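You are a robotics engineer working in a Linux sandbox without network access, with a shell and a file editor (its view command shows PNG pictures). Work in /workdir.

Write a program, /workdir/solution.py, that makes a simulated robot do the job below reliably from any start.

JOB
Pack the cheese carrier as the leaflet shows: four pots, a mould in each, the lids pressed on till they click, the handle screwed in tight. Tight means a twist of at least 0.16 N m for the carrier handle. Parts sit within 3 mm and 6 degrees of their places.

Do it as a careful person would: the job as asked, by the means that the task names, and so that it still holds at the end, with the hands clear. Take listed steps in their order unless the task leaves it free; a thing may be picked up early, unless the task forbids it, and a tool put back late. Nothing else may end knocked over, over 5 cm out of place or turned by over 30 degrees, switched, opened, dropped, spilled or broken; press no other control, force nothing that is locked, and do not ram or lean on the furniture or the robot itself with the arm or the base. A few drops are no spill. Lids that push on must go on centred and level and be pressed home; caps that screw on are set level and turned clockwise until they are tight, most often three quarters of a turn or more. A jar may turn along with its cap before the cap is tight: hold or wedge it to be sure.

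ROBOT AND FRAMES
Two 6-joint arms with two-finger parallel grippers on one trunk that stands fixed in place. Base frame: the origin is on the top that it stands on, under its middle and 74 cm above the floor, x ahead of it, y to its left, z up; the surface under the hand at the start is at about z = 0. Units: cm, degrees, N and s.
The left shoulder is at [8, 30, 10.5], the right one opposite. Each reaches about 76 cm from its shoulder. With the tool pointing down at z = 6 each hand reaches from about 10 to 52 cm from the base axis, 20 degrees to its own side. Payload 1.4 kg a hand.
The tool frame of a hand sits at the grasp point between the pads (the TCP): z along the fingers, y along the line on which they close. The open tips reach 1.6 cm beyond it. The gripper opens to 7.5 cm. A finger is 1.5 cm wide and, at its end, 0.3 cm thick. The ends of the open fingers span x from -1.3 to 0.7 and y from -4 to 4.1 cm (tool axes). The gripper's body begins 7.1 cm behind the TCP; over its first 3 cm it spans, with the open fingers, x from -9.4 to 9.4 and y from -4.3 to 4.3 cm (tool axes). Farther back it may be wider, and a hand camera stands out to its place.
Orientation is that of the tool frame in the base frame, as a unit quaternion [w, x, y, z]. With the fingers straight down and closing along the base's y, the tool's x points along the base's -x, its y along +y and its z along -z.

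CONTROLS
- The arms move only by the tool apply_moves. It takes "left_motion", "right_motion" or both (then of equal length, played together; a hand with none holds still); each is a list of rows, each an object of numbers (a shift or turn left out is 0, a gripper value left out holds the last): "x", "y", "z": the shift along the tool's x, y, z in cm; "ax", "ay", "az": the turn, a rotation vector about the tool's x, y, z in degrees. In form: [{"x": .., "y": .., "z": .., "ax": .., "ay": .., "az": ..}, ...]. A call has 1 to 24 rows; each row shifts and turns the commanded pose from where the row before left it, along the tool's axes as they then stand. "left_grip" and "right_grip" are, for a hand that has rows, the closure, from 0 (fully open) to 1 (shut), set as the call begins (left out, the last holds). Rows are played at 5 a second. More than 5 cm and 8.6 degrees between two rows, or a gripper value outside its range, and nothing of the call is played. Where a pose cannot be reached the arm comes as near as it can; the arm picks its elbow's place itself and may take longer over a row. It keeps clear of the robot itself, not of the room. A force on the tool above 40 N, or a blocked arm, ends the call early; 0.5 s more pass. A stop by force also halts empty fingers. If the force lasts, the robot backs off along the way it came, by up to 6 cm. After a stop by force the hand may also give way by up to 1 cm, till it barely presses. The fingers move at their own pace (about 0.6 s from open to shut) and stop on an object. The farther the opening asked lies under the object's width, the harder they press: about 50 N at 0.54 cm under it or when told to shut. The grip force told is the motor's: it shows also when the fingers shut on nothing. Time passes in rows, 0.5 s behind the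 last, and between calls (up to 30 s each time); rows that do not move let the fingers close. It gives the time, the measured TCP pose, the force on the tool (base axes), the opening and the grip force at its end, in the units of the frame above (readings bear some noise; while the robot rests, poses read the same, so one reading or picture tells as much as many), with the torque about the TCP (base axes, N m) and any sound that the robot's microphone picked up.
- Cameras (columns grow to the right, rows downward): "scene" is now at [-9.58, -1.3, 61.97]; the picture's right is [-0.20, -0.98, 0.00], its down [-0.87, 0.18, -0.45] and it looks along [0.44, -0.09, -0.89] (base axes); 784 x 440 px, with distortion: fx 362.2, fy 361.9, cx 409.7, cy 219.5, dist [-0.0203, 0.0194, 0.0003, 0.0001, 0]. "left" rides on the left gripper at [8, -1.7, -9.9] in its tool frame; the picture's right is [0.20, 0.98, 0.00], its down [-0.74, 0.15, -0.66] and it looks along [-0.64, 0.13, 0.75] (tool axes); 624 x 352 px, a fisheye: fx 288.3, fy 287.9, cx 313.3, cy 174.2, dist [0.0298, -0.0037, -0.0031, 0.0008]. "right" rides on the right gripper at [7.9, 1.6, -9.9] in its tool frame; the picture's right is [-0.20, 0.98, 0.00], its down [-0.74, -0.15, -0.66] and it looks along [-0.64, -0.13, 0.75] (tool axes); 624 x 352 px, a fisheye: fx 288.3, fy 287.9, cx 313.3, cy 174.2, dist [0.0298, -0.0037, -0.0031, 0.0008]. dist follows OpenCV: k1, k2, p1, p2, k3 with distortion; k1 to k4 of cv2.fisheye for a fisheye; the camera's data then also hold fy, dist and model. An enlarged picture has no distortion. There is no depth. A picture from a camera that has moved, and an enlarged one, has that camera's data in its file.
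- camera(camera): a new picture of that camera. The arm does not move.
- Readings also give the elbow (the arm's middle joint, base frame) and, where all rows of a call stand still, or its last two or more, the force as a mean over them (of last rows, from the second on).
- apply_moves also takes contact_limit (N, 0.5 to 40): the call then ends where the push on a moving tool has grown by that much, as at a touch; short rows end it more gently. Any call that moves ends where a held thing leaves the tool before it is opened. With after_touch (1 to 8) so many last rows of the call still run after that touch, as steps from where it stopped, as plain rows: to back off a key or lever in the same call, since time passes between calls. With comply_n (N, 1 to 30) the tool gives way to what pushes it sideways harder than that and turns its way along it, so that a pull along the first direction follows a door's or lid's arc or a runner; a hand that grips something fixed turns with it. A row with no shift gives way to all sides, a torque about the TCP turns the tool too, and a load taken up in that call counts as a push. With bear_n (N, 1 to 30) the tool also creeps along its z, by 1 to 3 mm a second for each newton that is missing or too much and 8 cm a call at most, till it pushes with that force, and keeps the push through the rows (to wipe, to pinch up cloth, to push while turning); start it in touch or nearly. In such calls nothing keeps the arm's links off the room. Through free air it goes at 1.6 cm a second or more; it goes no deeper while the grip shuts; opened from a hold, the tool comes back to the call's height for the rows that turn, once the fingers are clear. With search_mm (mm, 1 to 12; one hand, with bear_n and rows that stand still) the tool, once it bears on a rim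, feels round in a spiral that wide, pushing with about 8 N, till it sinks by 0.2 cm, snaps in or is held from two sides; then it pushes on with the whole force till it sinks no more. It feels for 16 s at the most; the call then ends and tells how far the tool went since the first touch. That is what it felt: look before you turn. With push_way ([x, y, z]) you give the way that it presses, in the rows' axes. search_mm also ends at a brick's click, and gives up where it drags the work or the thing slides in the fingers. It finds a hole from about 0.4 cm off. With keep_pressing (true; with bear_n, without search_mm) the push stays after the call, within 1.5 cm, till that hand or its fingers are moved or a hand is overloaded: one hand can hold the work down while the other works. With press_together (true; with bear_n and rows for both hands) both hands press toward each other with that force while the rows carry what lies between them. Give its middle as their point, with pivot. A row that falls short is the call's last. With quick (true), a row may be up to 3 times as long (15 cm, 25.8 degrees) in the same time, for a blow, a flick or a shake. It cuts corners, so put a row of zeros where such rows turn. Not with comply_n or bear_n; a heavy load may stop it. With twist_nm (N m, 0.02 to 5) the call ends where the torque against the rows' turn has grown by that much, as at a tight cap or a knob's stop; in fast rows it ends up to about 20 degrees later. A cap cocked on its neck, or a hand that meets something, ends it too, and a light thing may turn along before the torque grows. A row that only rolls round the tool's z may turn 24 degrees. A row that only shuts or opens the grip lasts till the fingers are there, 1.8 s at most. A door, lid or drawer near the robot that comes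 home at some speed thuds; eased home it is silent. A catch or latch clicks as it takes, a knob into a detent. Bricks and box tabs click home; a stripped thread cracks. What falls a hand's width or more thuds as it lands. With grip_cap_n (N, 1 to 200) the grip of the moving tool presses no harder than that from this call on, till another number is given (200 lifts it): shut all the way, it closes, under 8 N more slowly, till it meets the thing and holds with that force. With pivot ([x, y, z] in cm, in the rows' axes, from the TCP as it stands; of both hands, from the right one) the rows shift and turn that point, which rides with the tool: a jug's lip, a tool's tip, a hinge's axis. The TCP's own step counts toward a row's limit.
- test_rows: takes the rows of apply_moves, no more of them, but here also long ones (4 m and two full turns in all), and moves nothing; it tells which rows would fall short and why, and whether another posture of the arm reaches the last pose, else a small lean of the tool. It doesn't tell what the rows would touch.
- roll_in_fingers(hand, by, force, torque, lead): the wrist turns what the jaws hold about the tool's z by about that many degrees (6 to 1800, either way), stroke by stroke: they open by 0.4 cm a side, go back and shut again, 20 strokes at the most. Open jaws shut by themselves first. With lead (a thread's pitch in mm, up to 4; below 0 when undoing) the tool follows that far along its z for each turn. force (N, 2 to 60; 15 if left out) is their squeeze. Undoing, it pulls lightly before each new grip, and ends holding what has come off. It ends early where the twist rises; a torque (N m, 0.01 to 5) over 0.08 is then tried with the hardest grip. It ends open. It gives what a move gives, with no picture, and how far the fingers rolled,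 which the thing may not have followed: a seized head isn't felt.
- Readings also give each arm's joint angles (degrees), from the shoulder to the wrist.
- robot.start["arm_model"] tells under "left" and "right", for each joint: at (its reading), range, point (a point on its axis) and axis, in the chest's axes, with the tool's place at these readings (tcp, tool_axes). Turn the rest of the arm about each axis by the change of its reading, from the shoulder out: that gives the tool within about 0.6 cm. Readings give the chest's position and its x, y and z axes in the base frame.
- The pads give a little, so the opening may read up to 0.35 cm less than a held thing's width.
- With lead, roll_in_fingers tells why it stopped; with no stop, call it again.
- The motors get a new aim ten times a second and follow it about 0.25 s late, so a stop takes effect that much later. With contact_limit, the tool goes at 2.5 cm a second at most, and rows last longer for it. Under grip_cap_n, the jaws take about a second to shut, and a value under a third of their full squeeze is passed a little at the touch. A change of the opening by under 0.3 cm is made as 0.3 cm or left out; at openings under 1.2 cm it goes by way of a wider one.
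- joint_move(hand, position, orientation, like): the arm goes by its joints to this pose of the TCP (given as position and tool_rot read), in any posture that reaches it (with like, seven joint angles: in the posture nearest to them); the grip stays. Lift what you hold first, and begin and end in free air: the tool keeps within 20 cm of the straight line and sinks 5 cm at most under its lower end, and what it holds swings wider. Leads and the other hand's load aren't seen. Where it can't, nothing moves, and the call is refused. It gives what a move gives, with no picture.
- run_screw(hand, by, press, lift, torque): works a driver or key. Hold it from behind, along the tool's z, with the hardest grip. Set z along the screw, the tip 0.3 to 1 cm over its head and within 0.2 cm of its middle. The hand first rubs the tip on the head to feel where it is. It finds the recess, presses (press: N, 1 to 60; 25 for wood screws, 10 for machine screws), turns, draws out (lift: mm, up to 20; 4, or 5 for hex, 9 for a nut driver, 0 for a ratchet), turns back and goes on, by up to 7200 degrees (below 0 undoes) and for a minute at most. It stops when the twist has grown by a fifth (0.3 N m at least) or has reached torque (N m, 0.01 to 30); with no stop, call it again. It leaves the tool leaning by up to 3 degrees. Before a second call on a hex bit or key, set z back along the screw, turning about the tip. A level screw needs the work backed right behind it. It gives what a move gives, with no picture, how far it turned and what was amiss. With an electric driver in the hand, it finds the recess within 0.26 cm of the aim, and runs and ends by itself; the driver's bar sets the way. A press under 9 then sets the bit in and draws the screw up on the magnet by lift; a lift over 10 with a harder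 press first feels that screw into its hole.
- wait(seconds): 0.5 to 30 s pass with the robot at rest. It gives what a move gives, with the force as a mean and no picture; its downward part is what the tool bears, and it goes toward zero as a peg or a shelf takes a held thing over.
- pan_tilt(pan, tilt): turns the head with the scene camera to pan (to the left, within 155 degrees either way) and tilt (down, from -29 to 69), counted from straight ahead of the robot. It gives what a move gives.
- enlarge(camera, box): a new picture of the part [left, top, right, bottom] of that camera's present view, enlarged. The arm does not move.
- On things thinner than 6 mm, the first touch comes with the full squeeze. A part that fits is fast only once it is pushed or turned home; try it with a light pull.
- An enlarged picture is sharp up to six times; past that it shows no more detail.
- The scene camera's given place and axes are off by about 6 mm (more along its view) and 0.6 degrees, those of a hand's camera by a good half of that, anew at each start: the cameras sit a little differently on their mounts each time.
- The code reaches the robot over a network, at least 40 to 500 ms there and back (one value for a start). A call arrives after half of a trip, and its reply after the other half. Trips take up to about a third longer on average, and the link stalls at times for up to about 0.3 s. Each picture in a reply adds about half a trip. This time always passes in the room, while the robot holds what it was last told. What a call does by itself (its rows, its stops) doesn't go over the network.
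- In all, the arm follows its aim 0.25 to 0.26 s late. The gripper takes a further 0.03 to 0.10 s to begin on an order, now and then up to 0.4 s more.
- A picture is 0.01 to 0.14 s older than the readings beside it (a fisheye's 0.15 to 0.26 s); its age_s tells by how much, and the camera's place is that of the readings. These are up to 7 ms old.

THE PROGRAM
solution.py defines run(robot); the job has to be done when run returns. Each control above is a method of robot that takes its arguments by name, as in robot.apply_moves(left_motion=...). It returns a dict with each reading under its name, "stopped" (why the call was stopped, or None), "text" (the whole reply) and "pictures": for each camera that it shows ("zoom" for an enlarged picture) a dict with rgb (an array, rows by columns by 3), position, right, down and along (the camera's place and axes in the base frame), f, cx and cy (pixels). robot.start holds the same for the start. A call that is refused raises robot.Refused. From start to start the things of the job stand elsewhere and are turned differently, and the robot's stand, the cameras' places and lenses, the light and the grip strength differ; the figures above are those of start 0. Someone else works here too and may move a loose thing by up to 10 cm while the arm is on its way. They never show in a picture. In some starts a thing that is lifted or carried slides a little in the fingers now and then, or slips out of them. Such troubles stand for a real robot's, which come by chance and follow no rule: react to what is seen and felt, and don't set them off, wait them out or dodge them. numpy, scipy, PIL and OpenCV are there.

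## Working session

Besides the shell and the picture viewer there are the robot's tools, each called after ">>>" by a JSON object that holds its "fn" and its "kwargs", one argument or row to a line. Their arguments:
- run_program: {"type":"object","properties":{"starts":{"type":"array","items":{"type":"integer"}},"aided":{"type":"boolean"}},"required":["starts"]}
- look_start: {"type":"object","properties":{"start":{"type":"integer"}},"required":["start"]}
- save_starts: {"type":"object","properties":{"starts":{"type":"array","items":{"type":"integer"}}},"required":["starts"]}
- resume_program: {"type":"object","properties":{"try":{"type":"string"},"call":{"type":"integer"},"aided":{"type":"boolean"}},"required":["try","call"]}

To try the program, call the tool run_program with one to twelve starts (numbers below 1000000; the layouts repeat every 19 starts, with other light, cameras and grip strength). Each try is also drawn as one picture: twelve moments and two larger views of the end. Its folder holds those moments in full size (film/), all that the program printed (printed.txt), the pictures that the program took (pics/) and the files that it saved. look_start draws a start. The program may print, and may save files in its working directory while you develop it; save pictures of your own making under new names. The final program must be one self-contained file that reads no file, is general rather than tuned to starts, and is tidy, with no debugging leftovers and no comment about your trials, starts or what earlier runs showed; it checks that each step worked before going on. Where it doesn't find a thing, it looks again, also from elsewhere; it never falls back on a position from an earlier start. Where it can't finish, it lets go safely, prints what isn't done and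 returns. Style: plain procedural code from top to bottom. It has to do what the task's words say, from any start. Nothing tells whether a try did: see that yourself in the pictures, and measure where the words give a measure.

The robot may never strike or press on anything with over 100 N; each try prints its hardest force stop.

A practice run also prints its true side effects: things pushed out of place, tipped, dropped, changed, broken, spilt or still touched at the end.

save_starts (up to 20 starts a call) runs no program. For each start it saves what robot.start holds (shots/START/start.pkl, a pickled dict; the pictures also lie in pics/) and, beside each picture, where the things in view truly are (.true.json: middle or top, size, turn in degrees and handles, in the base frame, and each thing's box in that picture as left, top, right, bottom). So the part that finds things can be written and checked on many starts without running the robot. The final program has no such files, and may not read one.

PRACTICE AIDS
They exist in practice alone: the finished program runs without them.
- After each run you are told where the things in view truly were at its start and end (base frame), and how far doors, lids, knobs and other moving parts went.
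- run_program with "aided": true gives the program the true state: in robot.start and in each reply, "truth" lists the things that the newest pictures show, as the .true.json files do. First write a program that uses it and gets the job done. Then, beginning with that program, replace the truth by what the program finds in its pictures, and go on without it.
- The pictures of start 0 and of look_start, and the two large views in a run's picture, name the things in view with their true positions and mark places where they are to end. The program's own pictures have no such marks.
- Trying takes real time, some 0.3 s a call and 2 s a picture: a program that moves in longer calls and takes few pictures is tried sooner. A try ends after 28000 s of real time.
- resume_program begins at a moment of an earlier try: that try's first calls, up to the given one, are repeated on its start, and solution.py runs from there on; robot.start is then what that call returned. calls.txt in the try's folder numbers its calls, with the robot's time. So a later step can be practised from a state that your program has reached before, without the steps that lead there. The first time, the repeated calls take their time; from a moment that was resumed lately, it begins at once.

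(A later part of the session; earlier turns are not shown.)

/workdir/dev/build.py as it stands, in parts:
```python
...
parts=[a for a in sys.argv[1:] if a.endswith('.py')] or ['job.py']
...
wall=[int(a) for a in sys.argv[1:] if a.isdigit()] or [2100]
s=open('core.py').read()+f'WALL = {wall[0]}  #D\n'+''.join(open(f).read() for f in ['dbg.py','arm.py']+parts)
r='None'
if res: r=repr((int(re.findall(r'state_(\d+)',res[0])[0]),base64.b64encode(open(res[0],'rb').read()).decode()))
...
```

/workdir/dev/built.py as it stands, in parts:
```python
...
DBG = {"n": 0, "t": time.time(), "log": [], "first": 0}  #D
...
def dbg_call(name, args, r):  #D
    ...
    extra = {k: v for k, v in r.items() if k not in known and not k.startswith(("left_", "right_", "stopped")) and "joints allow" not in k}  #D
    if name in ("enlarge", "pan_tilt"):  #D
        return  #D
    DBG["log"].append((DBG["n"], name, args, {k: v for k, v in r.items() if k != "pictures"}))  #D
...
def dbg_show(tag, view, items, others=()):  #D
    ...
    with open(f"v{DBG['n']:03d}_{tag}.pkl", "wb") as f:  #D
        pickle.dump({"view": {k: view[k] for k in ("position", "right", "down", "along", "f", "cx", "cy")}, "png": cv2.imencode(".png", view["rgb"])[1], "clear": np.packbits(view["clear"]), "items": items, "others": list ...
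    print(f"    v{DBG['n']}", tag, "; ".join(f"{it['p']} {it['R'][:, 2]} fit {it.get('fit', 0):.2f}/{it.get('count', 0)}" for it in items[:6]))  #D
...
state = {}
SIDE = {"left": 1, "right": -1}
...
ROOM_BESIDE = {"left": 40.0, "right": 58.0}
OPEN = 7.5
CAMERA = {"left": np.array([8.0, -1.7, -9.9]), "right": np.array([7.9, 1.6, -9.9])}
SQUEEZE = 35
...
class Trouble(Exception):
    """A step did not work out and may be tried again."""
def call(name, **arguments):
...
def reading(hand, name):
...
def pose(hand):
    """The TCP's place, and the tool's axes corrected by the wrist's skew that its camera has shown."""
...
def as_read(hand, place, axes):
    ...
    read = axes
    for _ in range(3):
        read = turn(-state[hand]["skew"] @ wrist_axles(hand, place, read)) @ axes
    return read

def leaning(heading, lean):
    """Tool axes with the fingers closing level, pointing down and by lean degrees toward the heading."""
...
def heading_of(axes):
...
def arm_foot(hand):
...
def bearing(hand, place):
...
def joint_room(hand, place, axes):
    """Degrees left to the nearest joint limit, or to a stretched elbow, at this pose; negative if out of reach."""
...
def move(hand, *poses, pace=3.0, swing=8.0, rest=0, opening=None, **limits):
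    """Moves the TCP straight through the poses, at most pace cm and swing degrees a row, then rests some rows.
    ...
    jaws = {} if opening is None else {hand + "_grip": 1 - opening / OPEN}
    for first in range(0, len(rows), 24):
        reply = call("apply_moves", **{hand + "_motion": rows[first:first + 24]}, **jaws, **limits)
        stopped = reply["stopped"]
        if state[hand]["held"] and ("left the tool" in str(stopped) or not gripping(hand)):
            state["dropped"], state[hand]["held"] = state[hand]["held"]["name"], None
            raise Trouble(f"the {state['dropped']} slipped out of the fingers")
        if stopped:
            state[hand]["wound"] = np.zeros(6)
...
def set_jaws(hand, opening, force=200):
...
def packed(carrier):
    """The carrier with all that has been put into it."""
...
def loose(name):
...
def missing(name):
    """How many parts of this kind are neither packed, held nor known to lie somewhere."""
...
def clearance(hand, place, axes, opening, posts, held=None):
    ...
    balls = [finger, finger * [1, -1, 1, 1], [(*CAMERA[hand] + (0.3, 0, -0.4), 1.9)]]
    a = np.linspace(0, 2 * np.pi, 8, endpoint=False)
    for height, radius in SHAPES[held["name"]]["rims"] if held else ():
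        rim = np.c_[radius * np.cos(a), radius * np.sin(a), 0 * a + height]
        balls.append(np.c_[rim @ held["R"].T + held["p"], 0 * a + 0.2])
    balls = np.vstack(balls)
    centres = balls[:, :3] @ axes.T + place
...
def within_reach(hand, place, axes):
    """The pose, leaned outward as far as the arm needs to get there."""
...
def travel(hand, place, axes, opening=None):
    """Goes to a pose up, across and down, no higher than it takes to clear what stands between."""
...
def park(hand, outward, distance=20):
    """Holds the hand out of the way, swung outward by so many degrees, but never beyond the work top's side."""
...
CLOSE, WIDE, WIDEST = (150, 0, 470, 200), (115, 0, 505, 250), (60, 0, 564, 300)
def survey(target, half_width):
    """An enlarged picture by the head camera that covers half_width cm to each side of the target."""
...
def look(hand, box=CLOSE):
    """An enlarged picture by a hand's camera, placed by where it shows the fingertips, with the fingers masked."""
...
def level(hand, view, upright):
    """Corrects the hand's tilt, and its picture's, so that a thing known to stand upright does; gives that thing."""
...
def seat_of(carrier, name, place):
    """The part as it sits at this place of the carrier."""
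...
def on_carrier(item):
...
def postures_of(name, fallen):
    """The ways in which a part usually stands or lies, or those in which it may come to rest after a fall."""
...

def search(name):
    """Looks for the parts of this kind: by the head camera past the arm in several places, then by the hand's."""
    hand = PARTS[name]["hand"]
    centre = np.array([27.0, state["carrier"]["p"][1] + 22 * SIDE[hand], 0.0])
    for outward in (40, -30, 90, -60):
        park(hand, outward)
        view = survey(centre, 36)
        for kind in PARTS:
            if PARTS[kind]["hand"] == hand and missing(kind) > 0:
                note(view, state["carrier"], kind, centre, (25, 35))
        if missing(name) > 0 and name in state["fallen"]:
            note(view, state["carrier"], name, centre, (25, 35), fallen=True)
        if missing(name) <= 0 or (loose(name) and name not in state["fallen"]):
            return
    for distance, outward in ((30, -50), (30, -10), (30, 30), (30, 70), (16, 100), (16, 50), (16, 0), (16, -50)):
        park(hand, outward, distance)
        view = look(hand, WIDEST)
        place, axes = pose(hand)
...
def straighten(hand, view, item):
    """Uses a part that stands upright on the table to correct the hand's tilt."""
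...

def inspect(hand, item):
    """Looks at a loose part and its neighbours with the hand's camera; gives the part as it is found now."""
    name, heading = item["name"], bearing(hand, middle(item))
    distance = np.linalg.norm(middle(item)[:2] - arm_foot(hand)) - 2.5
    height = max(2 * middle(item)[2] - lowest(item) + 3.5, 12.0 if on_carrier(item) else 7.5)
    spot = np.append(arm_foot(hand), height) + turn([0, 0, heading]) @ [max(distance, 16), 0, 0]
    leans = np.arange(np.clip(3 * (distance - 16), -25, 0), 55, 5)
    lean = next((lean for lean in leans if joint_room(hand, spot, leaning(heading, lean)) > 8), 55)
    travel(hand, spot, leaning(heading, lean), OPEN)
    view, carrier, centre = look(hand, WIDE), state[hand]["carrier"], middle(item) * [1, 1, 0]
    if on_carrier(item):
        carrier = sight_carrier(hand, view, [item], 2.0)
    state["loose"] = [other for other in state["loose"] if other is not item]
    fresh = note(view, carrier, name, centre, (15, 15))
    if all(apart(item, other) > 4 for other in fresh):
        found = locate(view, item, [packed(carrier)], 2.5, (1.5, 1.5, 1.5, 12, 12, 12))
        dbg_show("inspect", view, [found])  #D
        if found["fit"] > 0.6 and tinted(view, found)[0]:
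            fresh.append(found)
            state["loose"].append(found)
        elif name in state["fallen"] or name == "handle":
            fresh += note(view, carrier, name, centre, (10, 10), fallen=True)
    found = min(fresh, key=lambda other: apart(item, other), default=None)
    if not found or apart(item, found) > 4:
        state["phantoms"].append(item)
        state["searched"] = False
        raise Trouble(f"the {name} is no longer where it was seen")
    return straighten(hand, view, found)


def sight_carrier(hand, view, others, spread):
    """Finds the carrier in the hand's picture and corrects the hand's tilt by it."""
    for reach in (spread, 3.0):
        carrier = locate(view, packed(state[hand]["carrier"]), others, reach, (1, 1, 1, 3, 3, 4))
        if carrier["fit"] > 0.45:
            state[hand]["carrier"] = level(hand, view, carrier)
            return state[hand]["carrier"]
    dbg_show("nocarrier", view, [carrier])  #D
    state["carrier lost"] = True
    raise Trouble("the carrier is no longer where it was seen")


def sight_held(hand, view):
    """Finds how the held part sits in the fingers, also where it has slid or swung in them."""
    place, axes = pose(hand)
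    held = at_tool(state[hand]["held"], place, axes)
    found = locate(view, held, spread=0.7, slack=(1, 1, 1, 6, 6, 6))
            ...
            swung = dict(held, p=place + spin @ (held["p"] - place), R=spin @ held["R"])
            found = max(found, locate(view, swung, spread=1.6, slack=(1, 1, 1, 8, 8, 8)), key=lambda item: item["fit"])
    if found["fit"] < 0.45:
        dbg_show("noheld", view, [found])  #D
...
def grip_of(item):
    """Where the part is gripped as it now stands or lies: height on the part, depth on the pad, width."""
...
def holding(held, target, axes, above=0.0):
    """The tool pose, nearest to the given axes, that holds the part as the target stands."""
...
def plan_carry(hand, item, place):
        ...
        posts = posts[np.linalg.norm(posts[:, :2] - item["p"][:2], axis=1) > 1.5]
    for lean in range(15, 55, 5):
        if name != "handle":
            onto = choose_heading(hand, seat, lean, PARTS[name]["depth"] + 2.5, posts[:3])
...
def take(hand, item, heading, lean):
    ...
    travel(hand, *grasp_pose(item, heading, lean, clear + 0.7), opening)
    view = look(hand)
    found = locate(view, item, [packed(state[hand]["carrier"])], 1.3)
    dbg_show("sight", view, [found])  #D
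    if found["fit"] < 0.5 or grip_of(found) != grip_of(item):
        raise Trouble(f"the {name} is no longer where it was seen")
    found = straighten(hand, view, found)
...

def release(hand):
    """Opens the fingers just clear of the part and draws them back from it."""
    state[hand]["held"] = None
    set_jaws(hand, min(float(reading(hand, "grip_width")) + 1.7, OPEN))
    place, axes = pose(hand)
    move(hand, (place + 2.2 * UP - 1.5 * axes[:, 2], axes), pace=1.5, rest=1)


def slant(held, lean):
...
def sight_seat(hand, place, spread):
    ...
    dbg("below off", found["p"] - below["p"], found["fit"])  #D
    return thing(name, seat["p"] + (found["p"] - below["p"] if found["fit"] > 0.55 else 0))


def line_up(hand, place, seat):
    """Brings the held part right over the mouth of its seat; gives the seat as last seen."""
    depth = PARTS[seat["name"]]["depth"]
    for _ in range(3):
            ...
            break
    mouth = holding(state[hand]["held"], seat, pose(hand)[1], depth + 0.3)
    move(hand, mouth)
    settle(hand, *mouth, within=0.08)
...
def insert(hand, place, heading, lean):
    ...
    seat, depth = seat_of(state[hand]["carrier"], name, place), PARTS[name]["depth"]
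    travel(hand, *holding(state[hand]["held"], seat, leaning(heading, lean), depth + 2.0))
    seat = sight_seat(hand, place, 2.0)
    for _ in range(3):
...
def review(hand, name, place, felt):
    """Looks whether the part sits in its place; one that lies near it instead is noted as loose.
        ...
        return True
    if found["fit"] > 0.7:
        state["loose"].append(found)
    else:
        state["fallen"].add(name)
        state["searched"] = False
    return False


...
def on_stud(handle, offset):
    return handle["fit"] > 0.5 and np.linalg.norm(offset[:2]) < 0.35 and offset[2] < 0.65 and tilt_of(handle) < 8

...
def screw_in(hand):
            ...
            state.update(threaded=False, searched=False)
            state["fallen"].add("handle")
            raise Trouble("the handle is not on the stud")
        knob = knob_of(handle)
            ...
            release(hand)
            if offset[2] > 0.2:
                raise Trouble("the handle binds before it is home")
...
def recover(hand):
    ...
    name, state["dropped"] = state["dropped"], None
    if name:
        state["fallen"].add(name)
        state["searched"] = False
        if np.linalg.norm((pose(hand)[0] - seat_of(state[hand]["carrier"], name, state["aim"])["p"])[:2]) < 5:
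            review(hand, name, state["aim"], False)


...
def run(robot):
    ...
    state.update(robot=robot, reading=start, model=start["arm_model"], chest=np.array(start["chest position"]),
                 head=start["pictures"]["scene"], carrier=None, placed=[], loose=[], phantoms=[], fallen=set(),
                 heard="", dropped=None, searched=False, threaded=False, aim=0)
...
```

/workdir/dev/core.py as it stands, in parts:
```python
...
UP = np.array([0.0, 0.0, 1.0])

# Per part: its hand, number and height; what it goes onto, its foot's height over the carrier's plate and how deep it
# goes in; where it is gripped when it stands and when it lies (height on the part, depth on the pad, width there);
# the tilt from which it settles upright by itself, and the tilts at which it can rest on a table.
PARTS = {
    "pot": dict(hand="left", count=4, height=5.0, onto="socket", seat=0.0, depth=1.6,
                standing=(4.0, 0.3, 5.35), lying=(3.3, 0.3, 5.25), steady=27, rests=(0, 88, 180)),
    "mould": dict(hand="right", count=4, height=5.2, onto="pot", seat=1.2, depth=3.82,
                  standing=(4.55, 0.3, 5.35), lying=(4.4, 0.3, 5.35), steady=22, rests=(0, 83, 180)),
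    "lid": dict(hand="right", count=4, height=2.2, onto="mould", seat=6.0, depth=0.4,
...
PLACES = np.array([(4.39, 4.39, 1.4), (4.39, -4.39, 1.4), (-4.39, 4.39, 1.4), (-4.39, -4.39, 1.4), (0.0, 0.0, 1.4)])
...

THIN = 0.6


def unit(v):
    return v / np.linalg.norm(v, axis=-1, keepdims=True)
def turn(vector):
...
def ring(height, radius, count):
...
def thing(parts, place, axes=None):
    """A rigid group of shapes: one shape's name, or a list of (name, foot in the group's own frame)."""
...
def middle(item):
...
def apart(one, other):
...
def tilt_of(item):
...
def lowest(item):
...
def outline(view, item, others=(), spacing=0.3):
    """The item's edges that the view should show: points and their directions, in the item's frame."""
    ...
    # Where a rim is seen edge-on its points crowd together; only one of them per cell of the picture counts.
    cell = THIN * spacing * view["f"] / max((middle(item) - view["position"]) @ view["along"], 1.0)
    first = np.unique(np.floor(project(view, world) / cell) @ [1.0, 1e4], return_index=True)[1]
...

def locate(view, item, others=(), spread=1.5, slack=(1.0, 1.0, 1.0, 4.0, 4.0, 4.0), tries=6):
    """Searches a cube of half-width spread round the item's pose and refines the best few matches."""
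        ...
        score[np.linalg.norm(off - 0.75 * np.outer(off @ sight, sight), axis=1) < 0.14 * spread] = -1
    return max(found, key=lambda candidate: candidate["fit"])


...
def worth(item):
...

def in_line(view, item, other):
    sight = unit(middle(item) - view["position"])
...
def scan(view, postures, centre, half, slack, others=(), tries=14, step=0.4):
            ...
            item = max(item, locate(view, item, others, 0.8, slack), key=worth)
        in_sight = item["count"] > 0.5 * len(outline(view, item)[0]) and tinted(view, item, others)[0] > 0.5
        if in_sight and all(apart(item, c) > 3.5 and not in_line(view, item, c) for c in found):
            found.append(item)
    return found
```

```bash
cd /workdir/runs; for r in 011_start7 012_start38; do echo $r; grep -E "HANDLE|STROKE|TIGHTEN|put down" $r/printed.txt | cut -c1-150; done; awk '/^#312 /{p=1} /^#326 /{p=0} p' 012_start38/printed.txt | grep -v level | cut -c1-190; cd ../dev; python sheet.py /tmp/s.jpg 3 620 ../runs/012_start38/v315_seat.jpg $(ls ../runs/012_start38/v*_handle.jpg | grep -v "loose\|fallen" | sed -n '1,2p;$p') ../runs/012_start38/v422_check.jpg ../runs/012_start38/v300_inspect.jpg
```

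```text
011_start7
    put down error [ 0.44  0.16 -0.97]
    HANDLE [-0.04  0.03  0.42] [-0.97 -0.16] 0.87 carrier [33.14  3.3  -0.06] 2.47
    STROKE 0 110.13 False [32.87  3.17 12.91] [ 0.23 -0.15  0.1 ] None
    HANDLE [-0.04  0.06  0.34] [-0.95 -0.09] 0.8 carrier [33.08  3.38  0.02] 2.48
    STROKE 1 229.22 False [32.84  3.18 12.58] [0.   0.05 0.03] None
    HANDLE [-0.04  0.01  0.38] [-1.08 -0.33] 0.8 carrier [33.17  3.35  0.06] 2.58
    STROKE 2 349.11 False [32.7   3.21 12.79] [0.08 0.03 0.08] None
    HANDLE [-0.04  0.04  0.29] [-1.1  -0.09] 0.82 carrier [33.09  3.36  0.03] 2.53
    STROKE 3 468.88 False [32.87  3.11 12.99] [-0.11  0.    0.03] None
    HANDLE [-0.04  0.03  0.28] [-0.98 -0.35] 0.81 carrier [33.07  3.38  0.03] 2.51
    STROKE 4 588.68 False [32.79  3.1  12.61] [-0.06 -0.09  0.06] None
    HANDLE [-0.04  0.03  0.24] [-1.05 -0.29] 0.79 carrier [33.09  3.38  0.05] 2.46
    STROKE 5 708.44 False [32.87  3.12 12.39] [ 0.05 -0.04  0.02] None
    HANDLE [-0.04  0.04  0.19] [-1.07 -0.29] 0.8 carrier [33.09  3.38  0.03] 2.55
    STROKE 6 828.09 False [32.8   3.2  12.95] [ 0.08 -0.05  0.03] None
    HANDLE [-0.04  0.03  0.14] [-1.04 -0.18] 0.8 carrier [33.16  3.36  0.07] 2.52
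    STROKE 7 947.22 False [32.69  3.23 12.7 ] [0.07 0.07 0.08] None
    HANDLE [-0.04  0.03  0.1 ] [-1.03 -0.16] 0.81 carrier [33.11  3.34  0.03] 2.69
    STROKE 8 1066.58 False [32.73  3.21 12.91] [ 0.17 -0.02  0.01] None
    HANDLE [-0.03  0.03  0.06] [-1.11 -0.16] 0.82 carrier [33.08  3.39  0.02] 2.59
    STROKE 9 1186.17 False [32.99  3.08 12.4 ] [-0.21  0.17  0.03] None
    HANDLE [-0.04  0.02  0.02] [-1.02 -0.14] 0.76 carrier [33.1   3.39  0.04] 2.55
    STROKE 10 1306.57 False [32.92  3.1  12.31] [ 0.02 -0.04  0.07] None
    HANDLE [-0.04  0.02 -0.02] [-0.9  -0.13] 0.79 carrier [33.07  3.37  0.03] 2.49
    STROKE 11 1425.53 False [32.9   3.17 12.84] [-0.08  0.03  0.21] None
    HANDLE [-0.03  0.02 -0.04] [-0.95 -0.16] 0.8 carrier [33.12  3.42 -0.07] 2.49
    STROKE 12 1429.37 True [32.97  3.25 12.22] [ 0.01 -0.16 -0.21] stopped in row 3 (right hand): the torque grew by the amount asked; the commanded p
    HANDLE [-0.03  0.03 -0.06] [-0.99 -0.16] 0.84 carrier [33.05  3.4  -0.  ] 2.66
    HANDLE [ 0.02  0.06 -0.13] [-1.08  0.13] 0.86 carrier [33.1   3.29 -0.08] 2.36
    HANDLE [-0.04  0.03 -0.07] [-1.14 -0.04] 0.79 carrier [33.1   3.38  0.03] 2.49
    STROKE 13 1430.63 True [32.88  3.41 12.56] [ 0.03 -0.04 -0.11] stopped in row 2 (right hand): the torque grew by the amount asked; the commanded p
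    HANDLE [-0.04  0.04 -0.09] [-0.99  0.  ] 0.83 carrier [33.    3.46  0.02] 2.58
    HANDLE [-0.01  0.06 -0.13] [-0.96 -0.  ] 0.88 carrier [33.07  3.32 -0.09] 2.3
    HANDLE [ 0.08  0.12 -0.16] [-0.89 -0.35] 0.82 carrier [33.09  3.15 -0.21] 2.1
012_start38
    put down error [ 0.01 -0.07 -0.02]
    put down error [ 0.46 -0.24 -1.15]
    HANDLE [-0.04  0.03  0.53] [-1.16  0.2 ] 0.84 carrier [34.04 -6.83  0.01] -1.75
    HANDLE [-0.04 -0.04  0.64] [-1.2   0.12] 0.86 carrier [33.98 -6.73 -0.02] -1.5
    STROKE 0 False [-0.31 -0.03  0.  ]
    HANDLE [-0.04  0.01  0.48] [-1.32  0.29] 0.85 carrier [34.   -6.81 -0.  ] -1.71
    STROKE 1 False [-0.05  0.03  0.04]
    HANDLE [-0.05  0.02  0.44] [-1.34  0.29] 0.84 carrier [34.04 -6.83  0.01] -1.75
    STROKE 2 False [-0.25  0.09  0.05]
    HANDLE [-0.04  0.06  0.32] [-1.38  0.5 ] 0.86 carrier [34.01 -6.82  0.01] -1.74
    STROKE 3 False [-0.37  0.13  0.01]
    HANDLE [-0.04  0.02  0.36] [-1.42  0.27] 0.86 carrier [33.97 -6.8   0.01] -1.65
    STROKE 4 False [-0.13  0.01  0.04]
    HANDLE [-0.03  0.01  0.33] [-1.25  0.39] 0.85 carrier [33.9  -6.76  0.  ] -1.67
    STROKE 5 False [-0.24  0.03  0.02]
    HANDLE [-0.05  0.06  0.2 ] [-1.44  0.42] 0.84 carrier [34.05 -6.84  0.03] -1.6
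    STROKE 6 False [-0.03  0.01  0.03]
    HANDLE [-0.04 -0.    0.26] [-1.3   0.34] 0.84 carrier [33.94 -6.77  0.  ] -1.65
    STROKE 7 False [ 0.08 -0.14 -0.02]
    HANDLE [-0.03  0.03  0.16] [-1.3   0.32] 0.82 carrier [33.93 -6.73  0.02] -1.59
    STROKE 8 False [ 0.   -0.01  0.04]
    HANDLE [-0.05  0.05  0.08] [-1.2   0.42] 0.83 carrier [33.97 -6.77  0.04] -1.61
    STROKE 9 False [-0.14 -0.06  0.06]
    HANDLE [-0.04  0.01  0.12] [-1.12  0.25] 0.84 carrier [33.98 -6.78  0.01] -1.72
    STROKE 10 True [-0.05 -0.02 -0.09]
    HANDLE [-0.03  0.01  0.07] [-1.17  0.31] 0.83 carrier [33.98 -6.81  0.03] -1.7
    TIGHTEN [0.   0.07 0.1  0.17 0.15 0.2  0.25 0.24 0.2  0.2  0.31 0.44] 0.04
#312 t=478.7 w=970  right_motion=24 -> [33.32, -6.66, 15.22] F [-0.1, 0.1, 1.0] T [0.02, 0.0, 0.01] w 2.87 29.9  
    v313 seat [33.5  -7.02  5.73] [-0.01  0.01  1.  ] fit 0.87/118; [33.74 -6.41  0.02] [-0. -0.  1.] fit 0.54/1394
    below off [-0.03  0.09 -0.23] 0.85
#314 t=481.3 w=976  right_motion=2 -> [33.58, -6.06, 13.87] F [0.4, 0.7, 1.3] T [-0.01, 0.03, -0.01] w 2.87 29.4  
    v315 seat [33.91 -6.57  4.36] [-0.02  0.03  1.  ] fit 0.87/119; [34.08 -6.77 -0.05] [0. 0. 1.] fit 0.56/1333
    below off [-0.04  0.01  0.06] 0.85
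    hover error [-0.13  0.19 -0.21] [-1.32  1.59]
#316 t=483.5 w=982  right_motion=1 -> [34.09, -6.4, 13.66] F [-1.3, -0.3, -1.3] T [0.0, -0.02, -0.05] w 2.87 29.8  
#317 t=484.4 w=984  right_motion=1 -> [33.9, -6.55, 13.19] F [2.9, 0.4, 0.3] T [-0.05, -0.02, 0.0] w 2.87 29.8  
#318 t=485.4 w=986  right_motion=1 -> [33.86, -6.53, 13.48] F [-1.0, 0.4, -0.7] T [0.05, 0.02, 0.03] w 2.87 29.2  
#319 t=486.4 w=988  right_motion=1 -> [33.98, -6.47, 13.68] F [1.9, 2.2, 0.4] T [-0.02, 0.02, 0.02] w 2.87 29.7  
    mouth error [0.05 0.05 0.09]
SAVED over stud 319
#320 t=487.5 w=990  right_motion=2 contact_limit=10 -> [33.79, -6.47, 13.03] F [0.9, 0.8, 1.5] T [0.01, -0.15, -0.06] w 2.87 30.2  
    seat error [-0.14  0.05  0.14]
#321 t=488.8 w=994  right_motion=3 -> [33.78, -6.48, 13.0] F [-1.0, 1.2, 4.2] T [-0.06, -0.04, -0.04] w 2.87 30.5  
    v322 handle [34.  -6.8  3.5] [-0.02  0.    1.  ] fit 0.84/118; [34.04 -6.83  0.01] [ 0. -0.  1.] fit 0.54/1240
    HANDLE [-0.04  0.03  0.53] [-1.16  0.2 ] 0.84 carrier [34.04 -6.83  0.01] -1.75
#323 t=495.9 w=1015  right_motion=15 twist_nm=0.15 -> [33.73, -7.07, 12.91] F [-1.9, -0.6, 4.3] T [-0.06, -0.01, 0.05] w 2.87 30.4  
#324 t=497.2 w=1020  right_motion=3 -> [33.75, -7.07, 12.95] F [-0.4, 1.2, 0.1] T [-0.09, -0.01, 0.06] w 2.87 29.9  
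#325 t=498.4 w=1021  right_motion=1 right_grip=0.39 grip_cap_n=200 -> [33.97, -6.89, 12.96] F [-0.1, 0.0, -0.5] T [-0.01, 0.02, 0.03] w 4.58 0.1  
```

View /tmp/s.jpg

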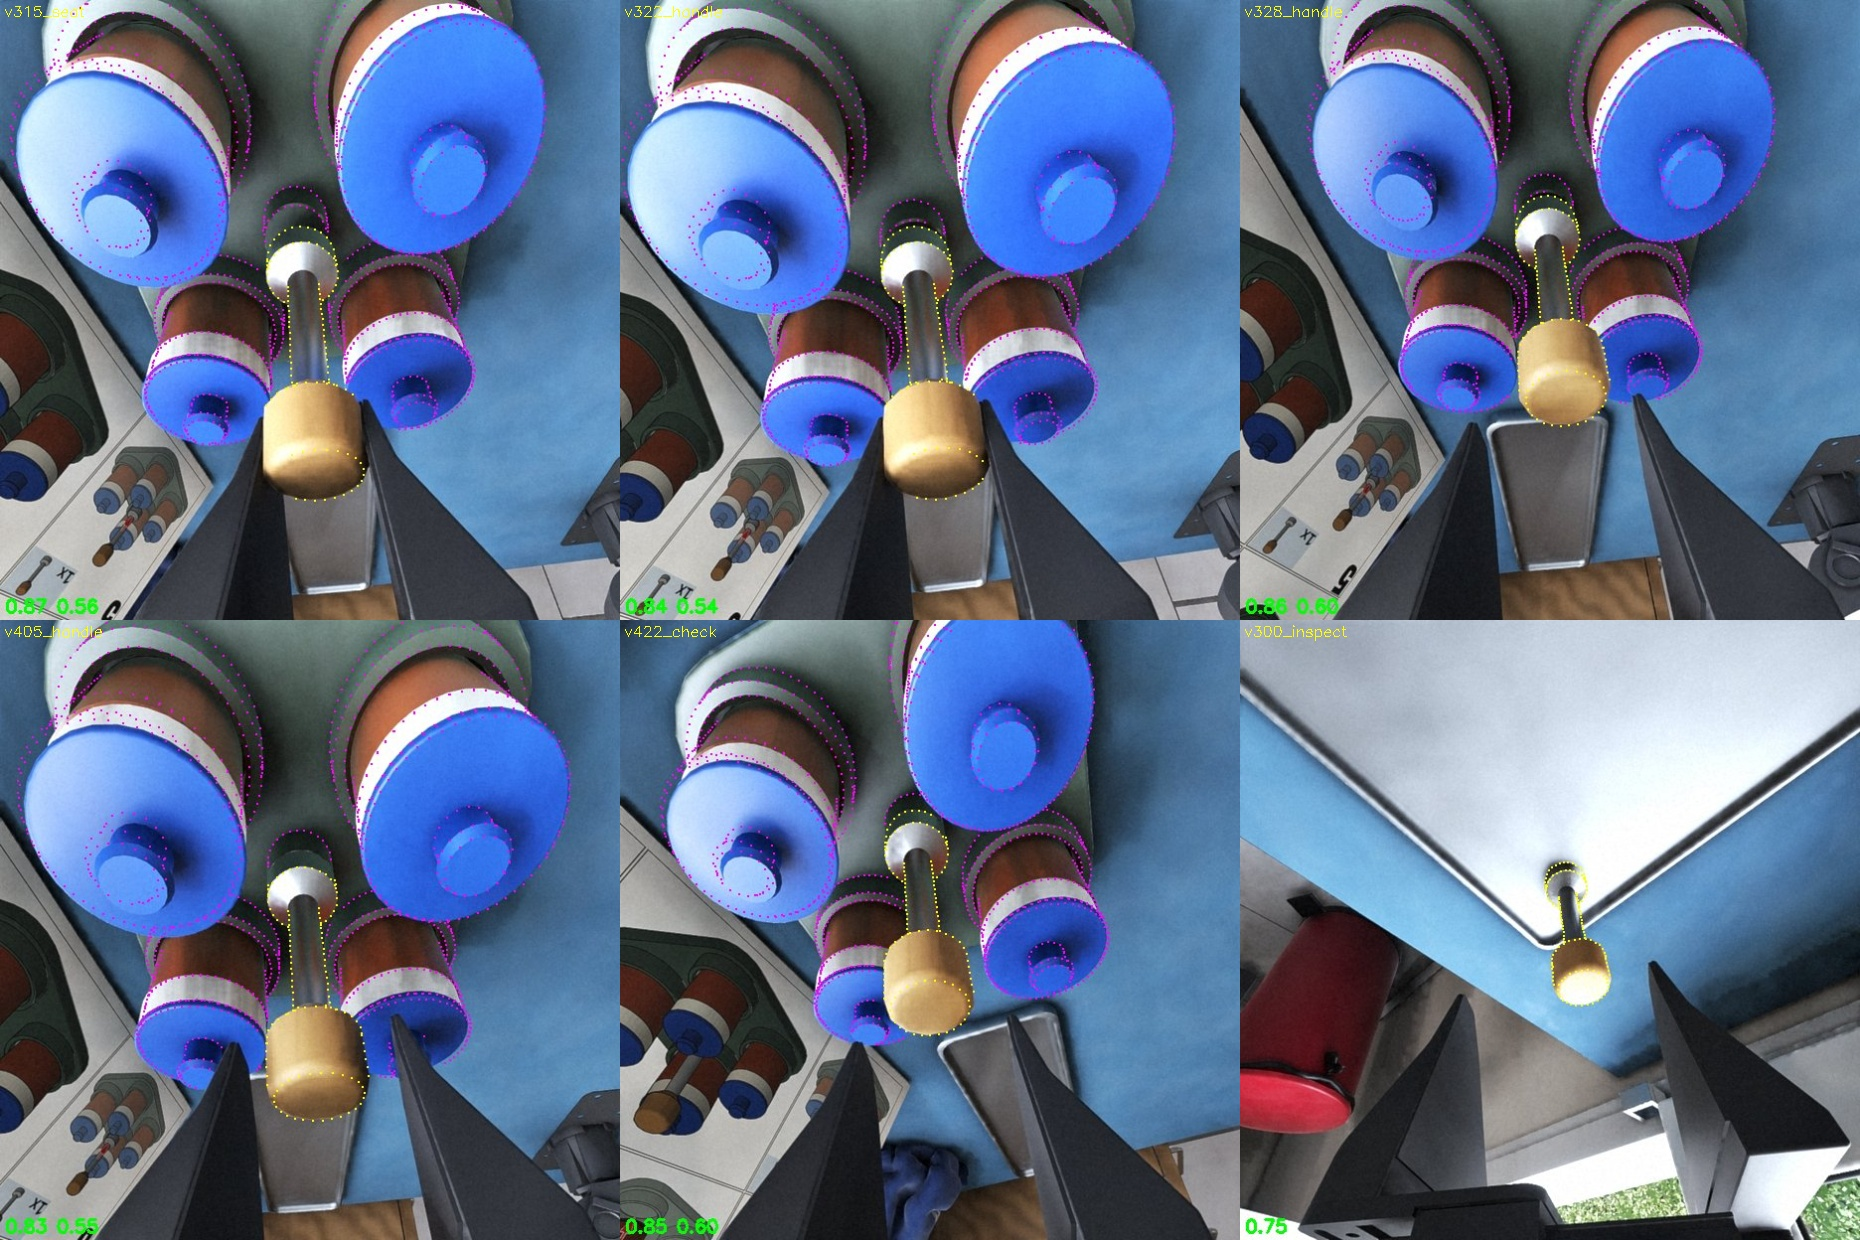

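```bash
cd /workdir/dev; python - <<'E'
from ed import *
sub('core.py','THIN = 0.6\n\n\n','')
sub('core.py','cell = THIN * spacing','cell = 0.6 * spacing')
sub('core.py','''    return max(found, key=lambda candidate: candidate["fit"])
''','''    best = best_fit(*found)
    return best_fit(best, refine(view, best, others, slack, (14, 12, 10, 8, 7, 6, 5, 4, 3, 2.2, 1.6, 1.2, 1.2)))
''')
sub('core.py','def locate(view,','''def best_fit(*items):
    return max(items, key=lambda item: item["fit"])


def locate(view,''')
sub('core.py','''        in_sight = item["count"] > 0.5 * len(outline(view, item)[0]) and tinted(view, item, others)[0] > 0.5
        if in_sight and all(apart(item, c) > 3.5 and not in_line(view, item, c) for c in found):
''','''        if shown(view, item, others) and all(apart(item, c) > 3.5 and not in_line(view, item, c) for c in found):
''')
sub('core.py','def in_line(view,','''def shown(view, item, others):
    """Whether the picture shows most of the fitted item, and in its colour."""
    return item["count"] > 0.5 * len(outline(view, item)[0]) and tinted(view, item, others)[0] > 0.45


def in_line(view,''')
sub('arm.py','''        a = np.linspace(0, 2 * np.pi, 8, endpoint=False)
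''' [4:],'')
sub('arm.py','''        rim = np.c_[radius * np.cos(a), radius * np.sin(a), 0 * a + height]
        balls.append(np.c_[rim @ held["R"].T + held["p"], 0 * a + 0.2])
''','''        balls.append(np.c_[ring(height, radius, 8) @ held["R"].T + held["p"], np.full(8, 0.2)])
''')
sub('arm.py','''    for first in range(0, len(rows), 24):
''','''    rows = dbg_drop(hand, rows, jaws)  #D
    for first in range(0, len(rows), 24):
''')
sub('arm.py','''            state["dropped"], state[hand]["held"] = state[hand]["held"]["name"], None
            raise Trouble(f"the {state['dropped']} slipped out of the fingers")
''','''            name, state[hand]["held"] = state[hand]["held"]["name"], None
            state["fallen"][name] = reading(hand, "position")
            state.update(dropped=name, searched=False)
            raise Trouble(f"the {name} slipped out of the fingers")
''')
sub('arm.py','''OPEN = 7.5
''','''# Farther ahead than this the work top holds other things, among them the leaflet with its drawings of the parts.
ROOM_AHEAD = 45.0
OPEN = 7.5
''')
fn('job.py','note','''
def credible(view, carrier, item):
    """Whether a fit is good enough for a loose part, and lies where and how one can lie."""
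    name, is_usual = item["name"], tilt_of(item) < 10 or item["name"] == "handle"
    is_clear = item["fit"] > (0.56 if name == "handle" else 0.6 if is_usual else 0.67) and worth(item) > 15
    is_at_hand = middle(item)[0] < ROOM_AHEAD + (7 if is_usual and item["fit"] > 0.72 and worth(item) > 30 else 0)
    is_flat = min(abs(tilt_of(item) - tilt) for tilt in PARTS[name]["rests"]) < 20
    is_resting = -1 < lowest(item) < 11 if on_carrier(item) else (is_flat or worth(item) > 35) and -2 < lowest(item) < 3
    is_packed = any(kind == name and in_line(view, item, seat_of(carrier, name, place)) and apart(item, seat_of(carrier, name, place)) < 4
                    for kind, place in state["placed"])
    is_phantom = sum(apart(item, other) < 2 for other in state["phantoms"]) > 1
    return is_clear and is_at_hand and is_resting and not is_packed and not is_phantom


def note(view, carrier, seen):
    """Enters the credible ones of these fits in the list of loose things, and gives them."""
    fresh = [item for item in seen if shown(view, item, [packed(carrier)]) and credible(view, carrier, item)]
    state["loose"] = [old for old in state["loose"] if all(apart(old, new) > 3.5 for new in fresh)] + fresh
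    return fresh


def comb(view, carrier, name, centre, half, fallen=False):
    """Scans a picture for loose parts of this kind, and notes them."""
    near = view["position"][2] < 45
    slack = (2, 2, 2, 15, 15, 15) if fallen else (1, 1, 1, 4, 4, 8) if near else (1, 1, 0.3, 2, 2, 8)
    seen = scan(view, postures_of(name, fallen), centre, half, slack, [packed(carrier)], 40 if fallen else 14)
    dbg_show(("fallen_" if fallen else "loose_") + name, view, seen[:6])  #D
    return note(view, carrier, seen)


def viewpoints(hand, drop):
    """Takes pictures in turn: of the spot of a drop, by the head camera past the arm, and by the hand's all round.

    Gives each with the carrier as that camera sees it, and the middle and half size of the area it covers."""
    def from_hand(outward, distance):
        park(hand, outward, distance)
        place, axes = pose(hand)
        return look(hand, WIDEST), state[hand]["carrier"], (place - 6 * axes[:, 0]) * [1, 1, 0], (20, 20)

    if drop is not None:
        distance = np.linalg.norm(drop[:2] - arm_foot(hand))
        yield from_hand(SIDE[hand] * bearing(hand, drop), np.clip(distance - 9, 16, 40))
    centre = np.array([27.0, state["carrier"]["p"][1] + 22 * SIDE[hand], 0.0])
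    for outward in (40, -30, 90, -60):
        park(hand, outward)
        yield survey(centre, 36), state["carrier"], centre, (25, 35)
    for distance, outward in ((30, 30), (30, -10), (30, -50), (16, -50), (16, 0), (16, 50), (16, 100), (30, 70)):
        yield from_hand(outward, distance)
''')
fn('job.py','search','''
def search(name):
    """Looks for the parts of this kind till one is found; after a drop, till all are."""
    hand, drop, pictures = PARTS[name]["hand"], state["fallen"].get(name), []
    for view, carrier, centre, half in viewpoints(hand, drop):
        pictures.append((view, carrier, centre, half))
        for kind in PARTS:
            if PARTS[kind]["hand"] == hand and missing(kind) > 0:
                comb(view, carrier, kind, centre, half)
        if drop is not None and missing(name) > 0:
            comb(view, carrier, name, centre, half, fallen=True)
        if missing(name) <= 0 or (drop is None and loose(name)):
            return
    for view, carrier, centre, half in pictures if drop is None else ():
        if comb(view, carrier, name, centre, half, fallen=True):
            return
''')
fn('job.py','inspect','''
def inspect(hand, item):
    """Looks at a loose part and its neighbours with the hand's camera; gives the part as it is found now."""
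    name, heading = item["name"], bearing(hand, middle(item))
    distance = np.linalg.norm(middle(item)[:2] - arm_foot(hand)) - 2.5
    height = max(2 * middle(item)[2] - lowest(item) + 3.5, 12.0 if on_carrier(item) else 7.5)
    spot = np.append(arm_foot(hand), height) + turn([0, 0, heading]) @ [max(distance, 16), 0, 0]
    leans = np.arange(np.clip(3 * (distance - 16), -25, 0), 55, 5)
    lean = next((lean for lean in leans if joint_room(hand, spot, leaning(heading, lean)) > 8), 55)
    travel(hand, spot, leaning(heading, lean), OPEN)
    view, carrier, centre = look(hand, WIDE), state[hand]["carrier"], middle(item) * [1, 1, 0]
    if on_carrier(item):
        carrier = sight_carrier(hand, view, [item], 2.0)
    state["loose"] = [other for other in state["loose"] if other is not item]
    fresh = comb(view, carrier, name, centre, (15, 15))
    if all(apart(item, other) > 4 for other in fresh):
        found = locate(view, item, [packed(carrier)], 2.5, (1.5, 1.5, 1.5, 12, 12, 12))
        dbg_show("inspect", view, [found])  #D
        fresh += note(view, carrier, [found])
    if all(apart(item, other) > 4 for other in fresh) and (tilt_of(item) > 10 or name in state["fallen"]):
        fresh += comb(view, carrier, name, centre, (10, 10), fallen=True)
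    found = min(fresh, key=lambda other: apart(item, other), default=None)
    if not found or apart(item, found) > 4:
        state["phantoms"].append(item)
        state["searched"] = False
        raise Trouble(f"the {name} is no longer where it was seen")
    return straighten(hand, view, found)
''')
fn('job.py','sight_carrier','''
def sight_carrier(hand, view, others, spread):
    """Finds the carrier in the hand's picture and corrects the hand's tilt by it."""
    slack = (1, 1, 1, 3, 3, 4)
    carrier = locate(view, packed(state[hand]["carrier"]), others, spread, slack)
    for spin, reach, enough in ((2.5, 0.8, 0.72), (-2.5, 0.8, 0.72), (0, 3.0, 0.5), (5, 1.5, 0.5), (-5, 1.5, 0.5)):
        if carrier["fit"] < enough:
            turned = dict(carrier, R=turn([0, 0, spin]) @ carrier["R"])
            carrier = best_fit(carrier, locate(view, turned, others, reach, slack, tries=3))
    if carrier["fit"] < 0.46:
        dbg_show("nocarrier", view, [carrier])  #D
        state["carrier lost"] = True
        raise Trouble("the carrier is no longer where it was seen")
    state[hand]["carrier"] = level(hand, view, carrier)
    return state[hand]["carrier"]
''')
sub('job.py','''            found = max(found, locate(view, swung, spread=1.6, slack=(1, 1, 1, 8, 8, 8)), key=lambda item: item["fit"])
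''','''            found = best_fit(found, locate(view, swung, spread=1.6, slack=(1, 1, 1, 8, 8, 8)))
''')
sub('job.py','''    if found["fit"] < 0.5 or grip_of(found) != grip_of(item):
''','''    if found["fit"] < 0.52 or tinted(view, found, around)[0] < 0.35 or grip_of(found) != grip_of(item):
''')
sub('job.py','''    view = look(hand)
    found = locate(view, item, [packed(state[hand]["carrier"])], 1.3)
''','''    view, around = look(hand), [packed(state[hand]["carrier"])]
    found = locate(view, item, around, 1.3)
''')
fn('job.py','release','''
def release(hand):
    """Opens the fingers just clear of the part and draws them back from it."""
    state[hand]["held"] = None
    set_jaws(hand, min(float(reading(hand, "grip_width")) + 1.7, OPEN))
    place, axes = pose(hand)
    move(hand, within_reach(hand, place + 2.2 * UP - 1.5 * axes[:, 2], axes), pace=1.5, rest=1)
''')
sub('job.py','''    return thing(name, seat["p"] + (found["p"] - below["p"] if found["fit"] > 0.55 else 0))
''','''    dbg_truth(view, held, found if found["fit"] > 0.55 else below, place)  #D
    return thing(name, seat["p"] + (found["p"] - below["p"] if found["fit"] > 0.55 else 0))
''')
sub('job.py','''def line_up(hand, place, seat):
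    """Brings the held part right over the mouth of its seat; gives the seat as last seen."""
''','''def line_up(hand, place, seat, nudge):
    """Brings the held part over the mouth of its seat, nudged along the line of sight; gives the seat so aimed at."""
''')
sub('job.py','''    mouth = holding(state[hand]["held"], seat, pose(hand)[1], depth + 0.3)
''','''    seat = dict(seat, p=seat["p"] + turn([0, 0, heading_of(pose(hand)[1])]) @ [nudge, 0, 0])
    mouth = holding(state[hand]["held"], seat, pose(hand)[1], depth + 0.3)
''')
sub('job.py','''    for _ in range(3):
        seat = line_up(hand, place, seat)
''','''    for nudge in (0, -1, 1, 0, -1.6, 1.6):
        seat = line_up(hand, place, seat, nudge * PARTS[name]["play"])
''')
sub('job.py','''    travel(hand, *holding(state[hand]["held"], seat, leaning(heading, lean), depth + 2.0))
''','''    dbg_arm(name)  #D
    travel(hand, *holding(state[hand]["held"], seat, leaning(heading, lean), depth + 2.0))
''')
sub('job.py','''        state["fallen"].add(name)
        state["searched"] = False
    return False
''','''        state["fallen"][name] = seat["p"]
        state["searched"] = False
    return False
''')
sub('job.py','''    if found["fit"] > 0.7:
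        state["loose"].append(found)
    else:
''','''    if found["fit"] < 0.7 or not note(view, carrier, [found]):
''')
sub('job.py','''            state["fallen"].add("handle")
''','''            state["fallen"]["handle"] = seat["p"]
''')
sub('job.py','''    if name:
        state["fallen"].add(name)
        state["searched"] = False
        if np.linalg.norm((pose(hand)[0] - seat_of(state[hand]["carrier"], name, state["aim"])["p"])[:2]) < 5:
            review(hand, name, state["aim"], False)
''','''    if name and np.linalg.norm((pose(hand)[0] - seat_of(state[hand]["carrier"], name, state["aim"])["p"])[:2]) < 5:
        review(hand, name, state["aim"], False)
''')
sub('job.py','fallen=set()','fallen={}')
sub('job.py','''    for lean in range(15, 55, 5):
        if name != "handle":''','''    for lean in (15, 20, 10, 25, 5, 30, 0, 35, -10, 40, -20, 45, 50):
        if name != "handle":''')
sub('job.py','''offset[2] < 0.65 and''','''offset[2] < 0.72 and''')
sub('job.py','''            if offset[2] > 0.2:''','''            if offset[2] > 0.28:''')
for n,d,p in(('pot','1.6',0.25),('mould','3.82',0.25),('lid','0.4',0.13),('handle','0.8',0.13)):
    sub('core.py',f'depth={d},\n',f'depth={d}, play={p},\n')
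sub('core.py','''# Per part: its hand, number and height; what it goes onto, its foot's height over the carrier's plate and how deep it
# goes in; where it is gripped when it stands and when it lies (height on the part, depth on the pad, width there);
# the tilt from which it settles upright by itself, and the tilts at which it can rest on a table.''','''# Per part: its hand, number and height; what it goes onto, its foot's height over the carrier's plate, how deep it
# goes in and with what play; where it is gripped when it stands and when it lies (height on the part, depth on the
# pad, width there); the tilt from which it settles upright by itself, and the tilts at which it can rest on a table.''')
open('dbg.py','a').write('''DBG["carries"] = {}; DBG["armed"] = None; DBG["truth"] = []  #D
print("BEGAN", time.strftime("%H:%M:%S"))  #D
def dbg_arm(name):  #D
    k = DBG["carries"][name] = DBG["carries"].get(name, 0) + 1  #D
    if k in DROPS.get(name, ()):  #D
        seed = int(abs(state["head"]["position"][0]) * 1e4) + k + len(name) * 17  #D
        DBG["armed"] = np.random.default_rng(seed).uniform(*DROP_SHARE)  #D
def dbg_drop(hand, rows, jaws):  #D
    if DBG["armed"] is None: return rows  #D
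    share, DBG["armed"] = DBG["armed"], None  #D
    n = max(2, int(share * (len(rows) - 2)))  #D
    print("DROP at row", n, "of", len(rows))  #D
    for first in range(0, n, 24): call("apply_moves", **{hand + "_motion": rows[first:min(first + 24, n)]})  #D
    w = float(reading(hand, "grip_width"))  #D
    call("apply_moves", **{hand + "_motion": rows[n:n + 2], hand + "_grip": 1 - min(w + 1.2, OPEN) / OPEN})  #D
    jaws[hand + "_grip"] = 1.0  #D
    return [{"z": 0.0}] * 3  #D
def dbg_true(name, near):  #D
    ts = [t for t in DBG["truth"] if name in t["name"] and (name != "carrier" or "handle" not in t["name"])]  #D
    return min(ts, key=lambda t: np.linalg.norm(np.array(t["centre"]) - near), default=None)  #D
def dbg_truth(view, held, below, place):  #D
    h = dbg_true(held["name"], middle(held)); c = dbg_true("carrier", below["p"])  #D
    if not h or not c: return  #D
    if below["name"] in PARTS:  #D
        b = dbg_true(below["name"], middle(below))  #D
        if not b: return  #D
        tb = np.array(b["centre"])  #D
    else:  #D
        tb = np.array([*c["centre"][:2], 0]) + turn([0, 0, (c["yaw"] + 45) % 90 - 45]) @ PLACES[place]  #D
    err = (middle(held) - middle(below)) - (np.array(h["centre"]) - tb)  #D
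    hand = PARTS[held["name"]]["hand"]; ax = pose(hand)[1]  #D
    print("    AIM", held["name"], place, "lean", round(float(np.degrees(np.arccos(-ax[2, 2])))), "err along/side/up", err @ turn([0, 0, heading_of(ax)]), "true rel", (np.array(h["centre"]) - tb) @ turn([0, 0, heading_of(ax)]), "tilt", h["tilt"], round(tilt_of(held), 1))  #D
''')
sub('dbg.py','''    if name in ("enlarge", "pan_tilt"):  #D
''','''    if r.get("truth"): DBG["truth"] = r["truth"] if isinstance(r["truth"], list) else r["truth"].get("things", [])  #D
    if name in ("enlarge", "pan_tilt"):  #D
''')
sub('dbg.py','''"items": items, "others": list(others)}''','''"items": items, "others": list(others), "truth": DBG["truth"], "placed": list(state["placed"]), "carrier": state["carrier"]}''')
sub('build.py',"""f'WALL = {wall[0]}  #D\\n'""","""f'WALL = {wall[0]}; DROPS = {os.environ.get("DROPS","{}")}; DROP_SHARE = {os.environ.get("SHARE","(0.2, 1.0)")}  #D\\n'""")
sub('t2.py','fallen=set()','fallen={}')
E
python build.py test && python lint.py built.py; grep -n '"fallen"' job.py arm.py; python - <<'E'
import pickle
st=pickle.load(open('/workdir/shots/3/start.pkl','rb')); print(st.keys())
E
```

```text
unused local a in dbg_alarm
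unused local view in dbg_truth
unused globals {'run'}
long lines [47, 796, 846, 1070, 1249, 1256, 1454]
job.py:101:    hand, drop, pictures = PARTS[name]["hand"], state["fallen"].get(name), []
job.py:140:    if all(apart(item, other) > 4 for other in fresh) and (tilt_of(item) > 10 or name in state["fallen"]):
job.py:452:        state["fallen"][name] = seat["p"]
job.py:537:            state["fallen"]["handle"] = seat["p"]
arm.py:145:            state["fallen"][name] = reading(hand, "position")
dict_keys(['stopped', 'text', 'clock', 'left_position', 'left_tool_rot', 'left_contact_force', 'left_torque', 'left_grip_width', 'left_gripper_force', 'left_joint angles', 'left_elbow', 'right_position', 'right_tool_rot', 'right_contact_force', 'right_torque', 'right_grip_width', 'right_gripper_force', 'right_joint angles', 'right_elbow', 'chest position', 'chest axes', 'head pan, tilt', 'pictures', 'arm_model'])
```

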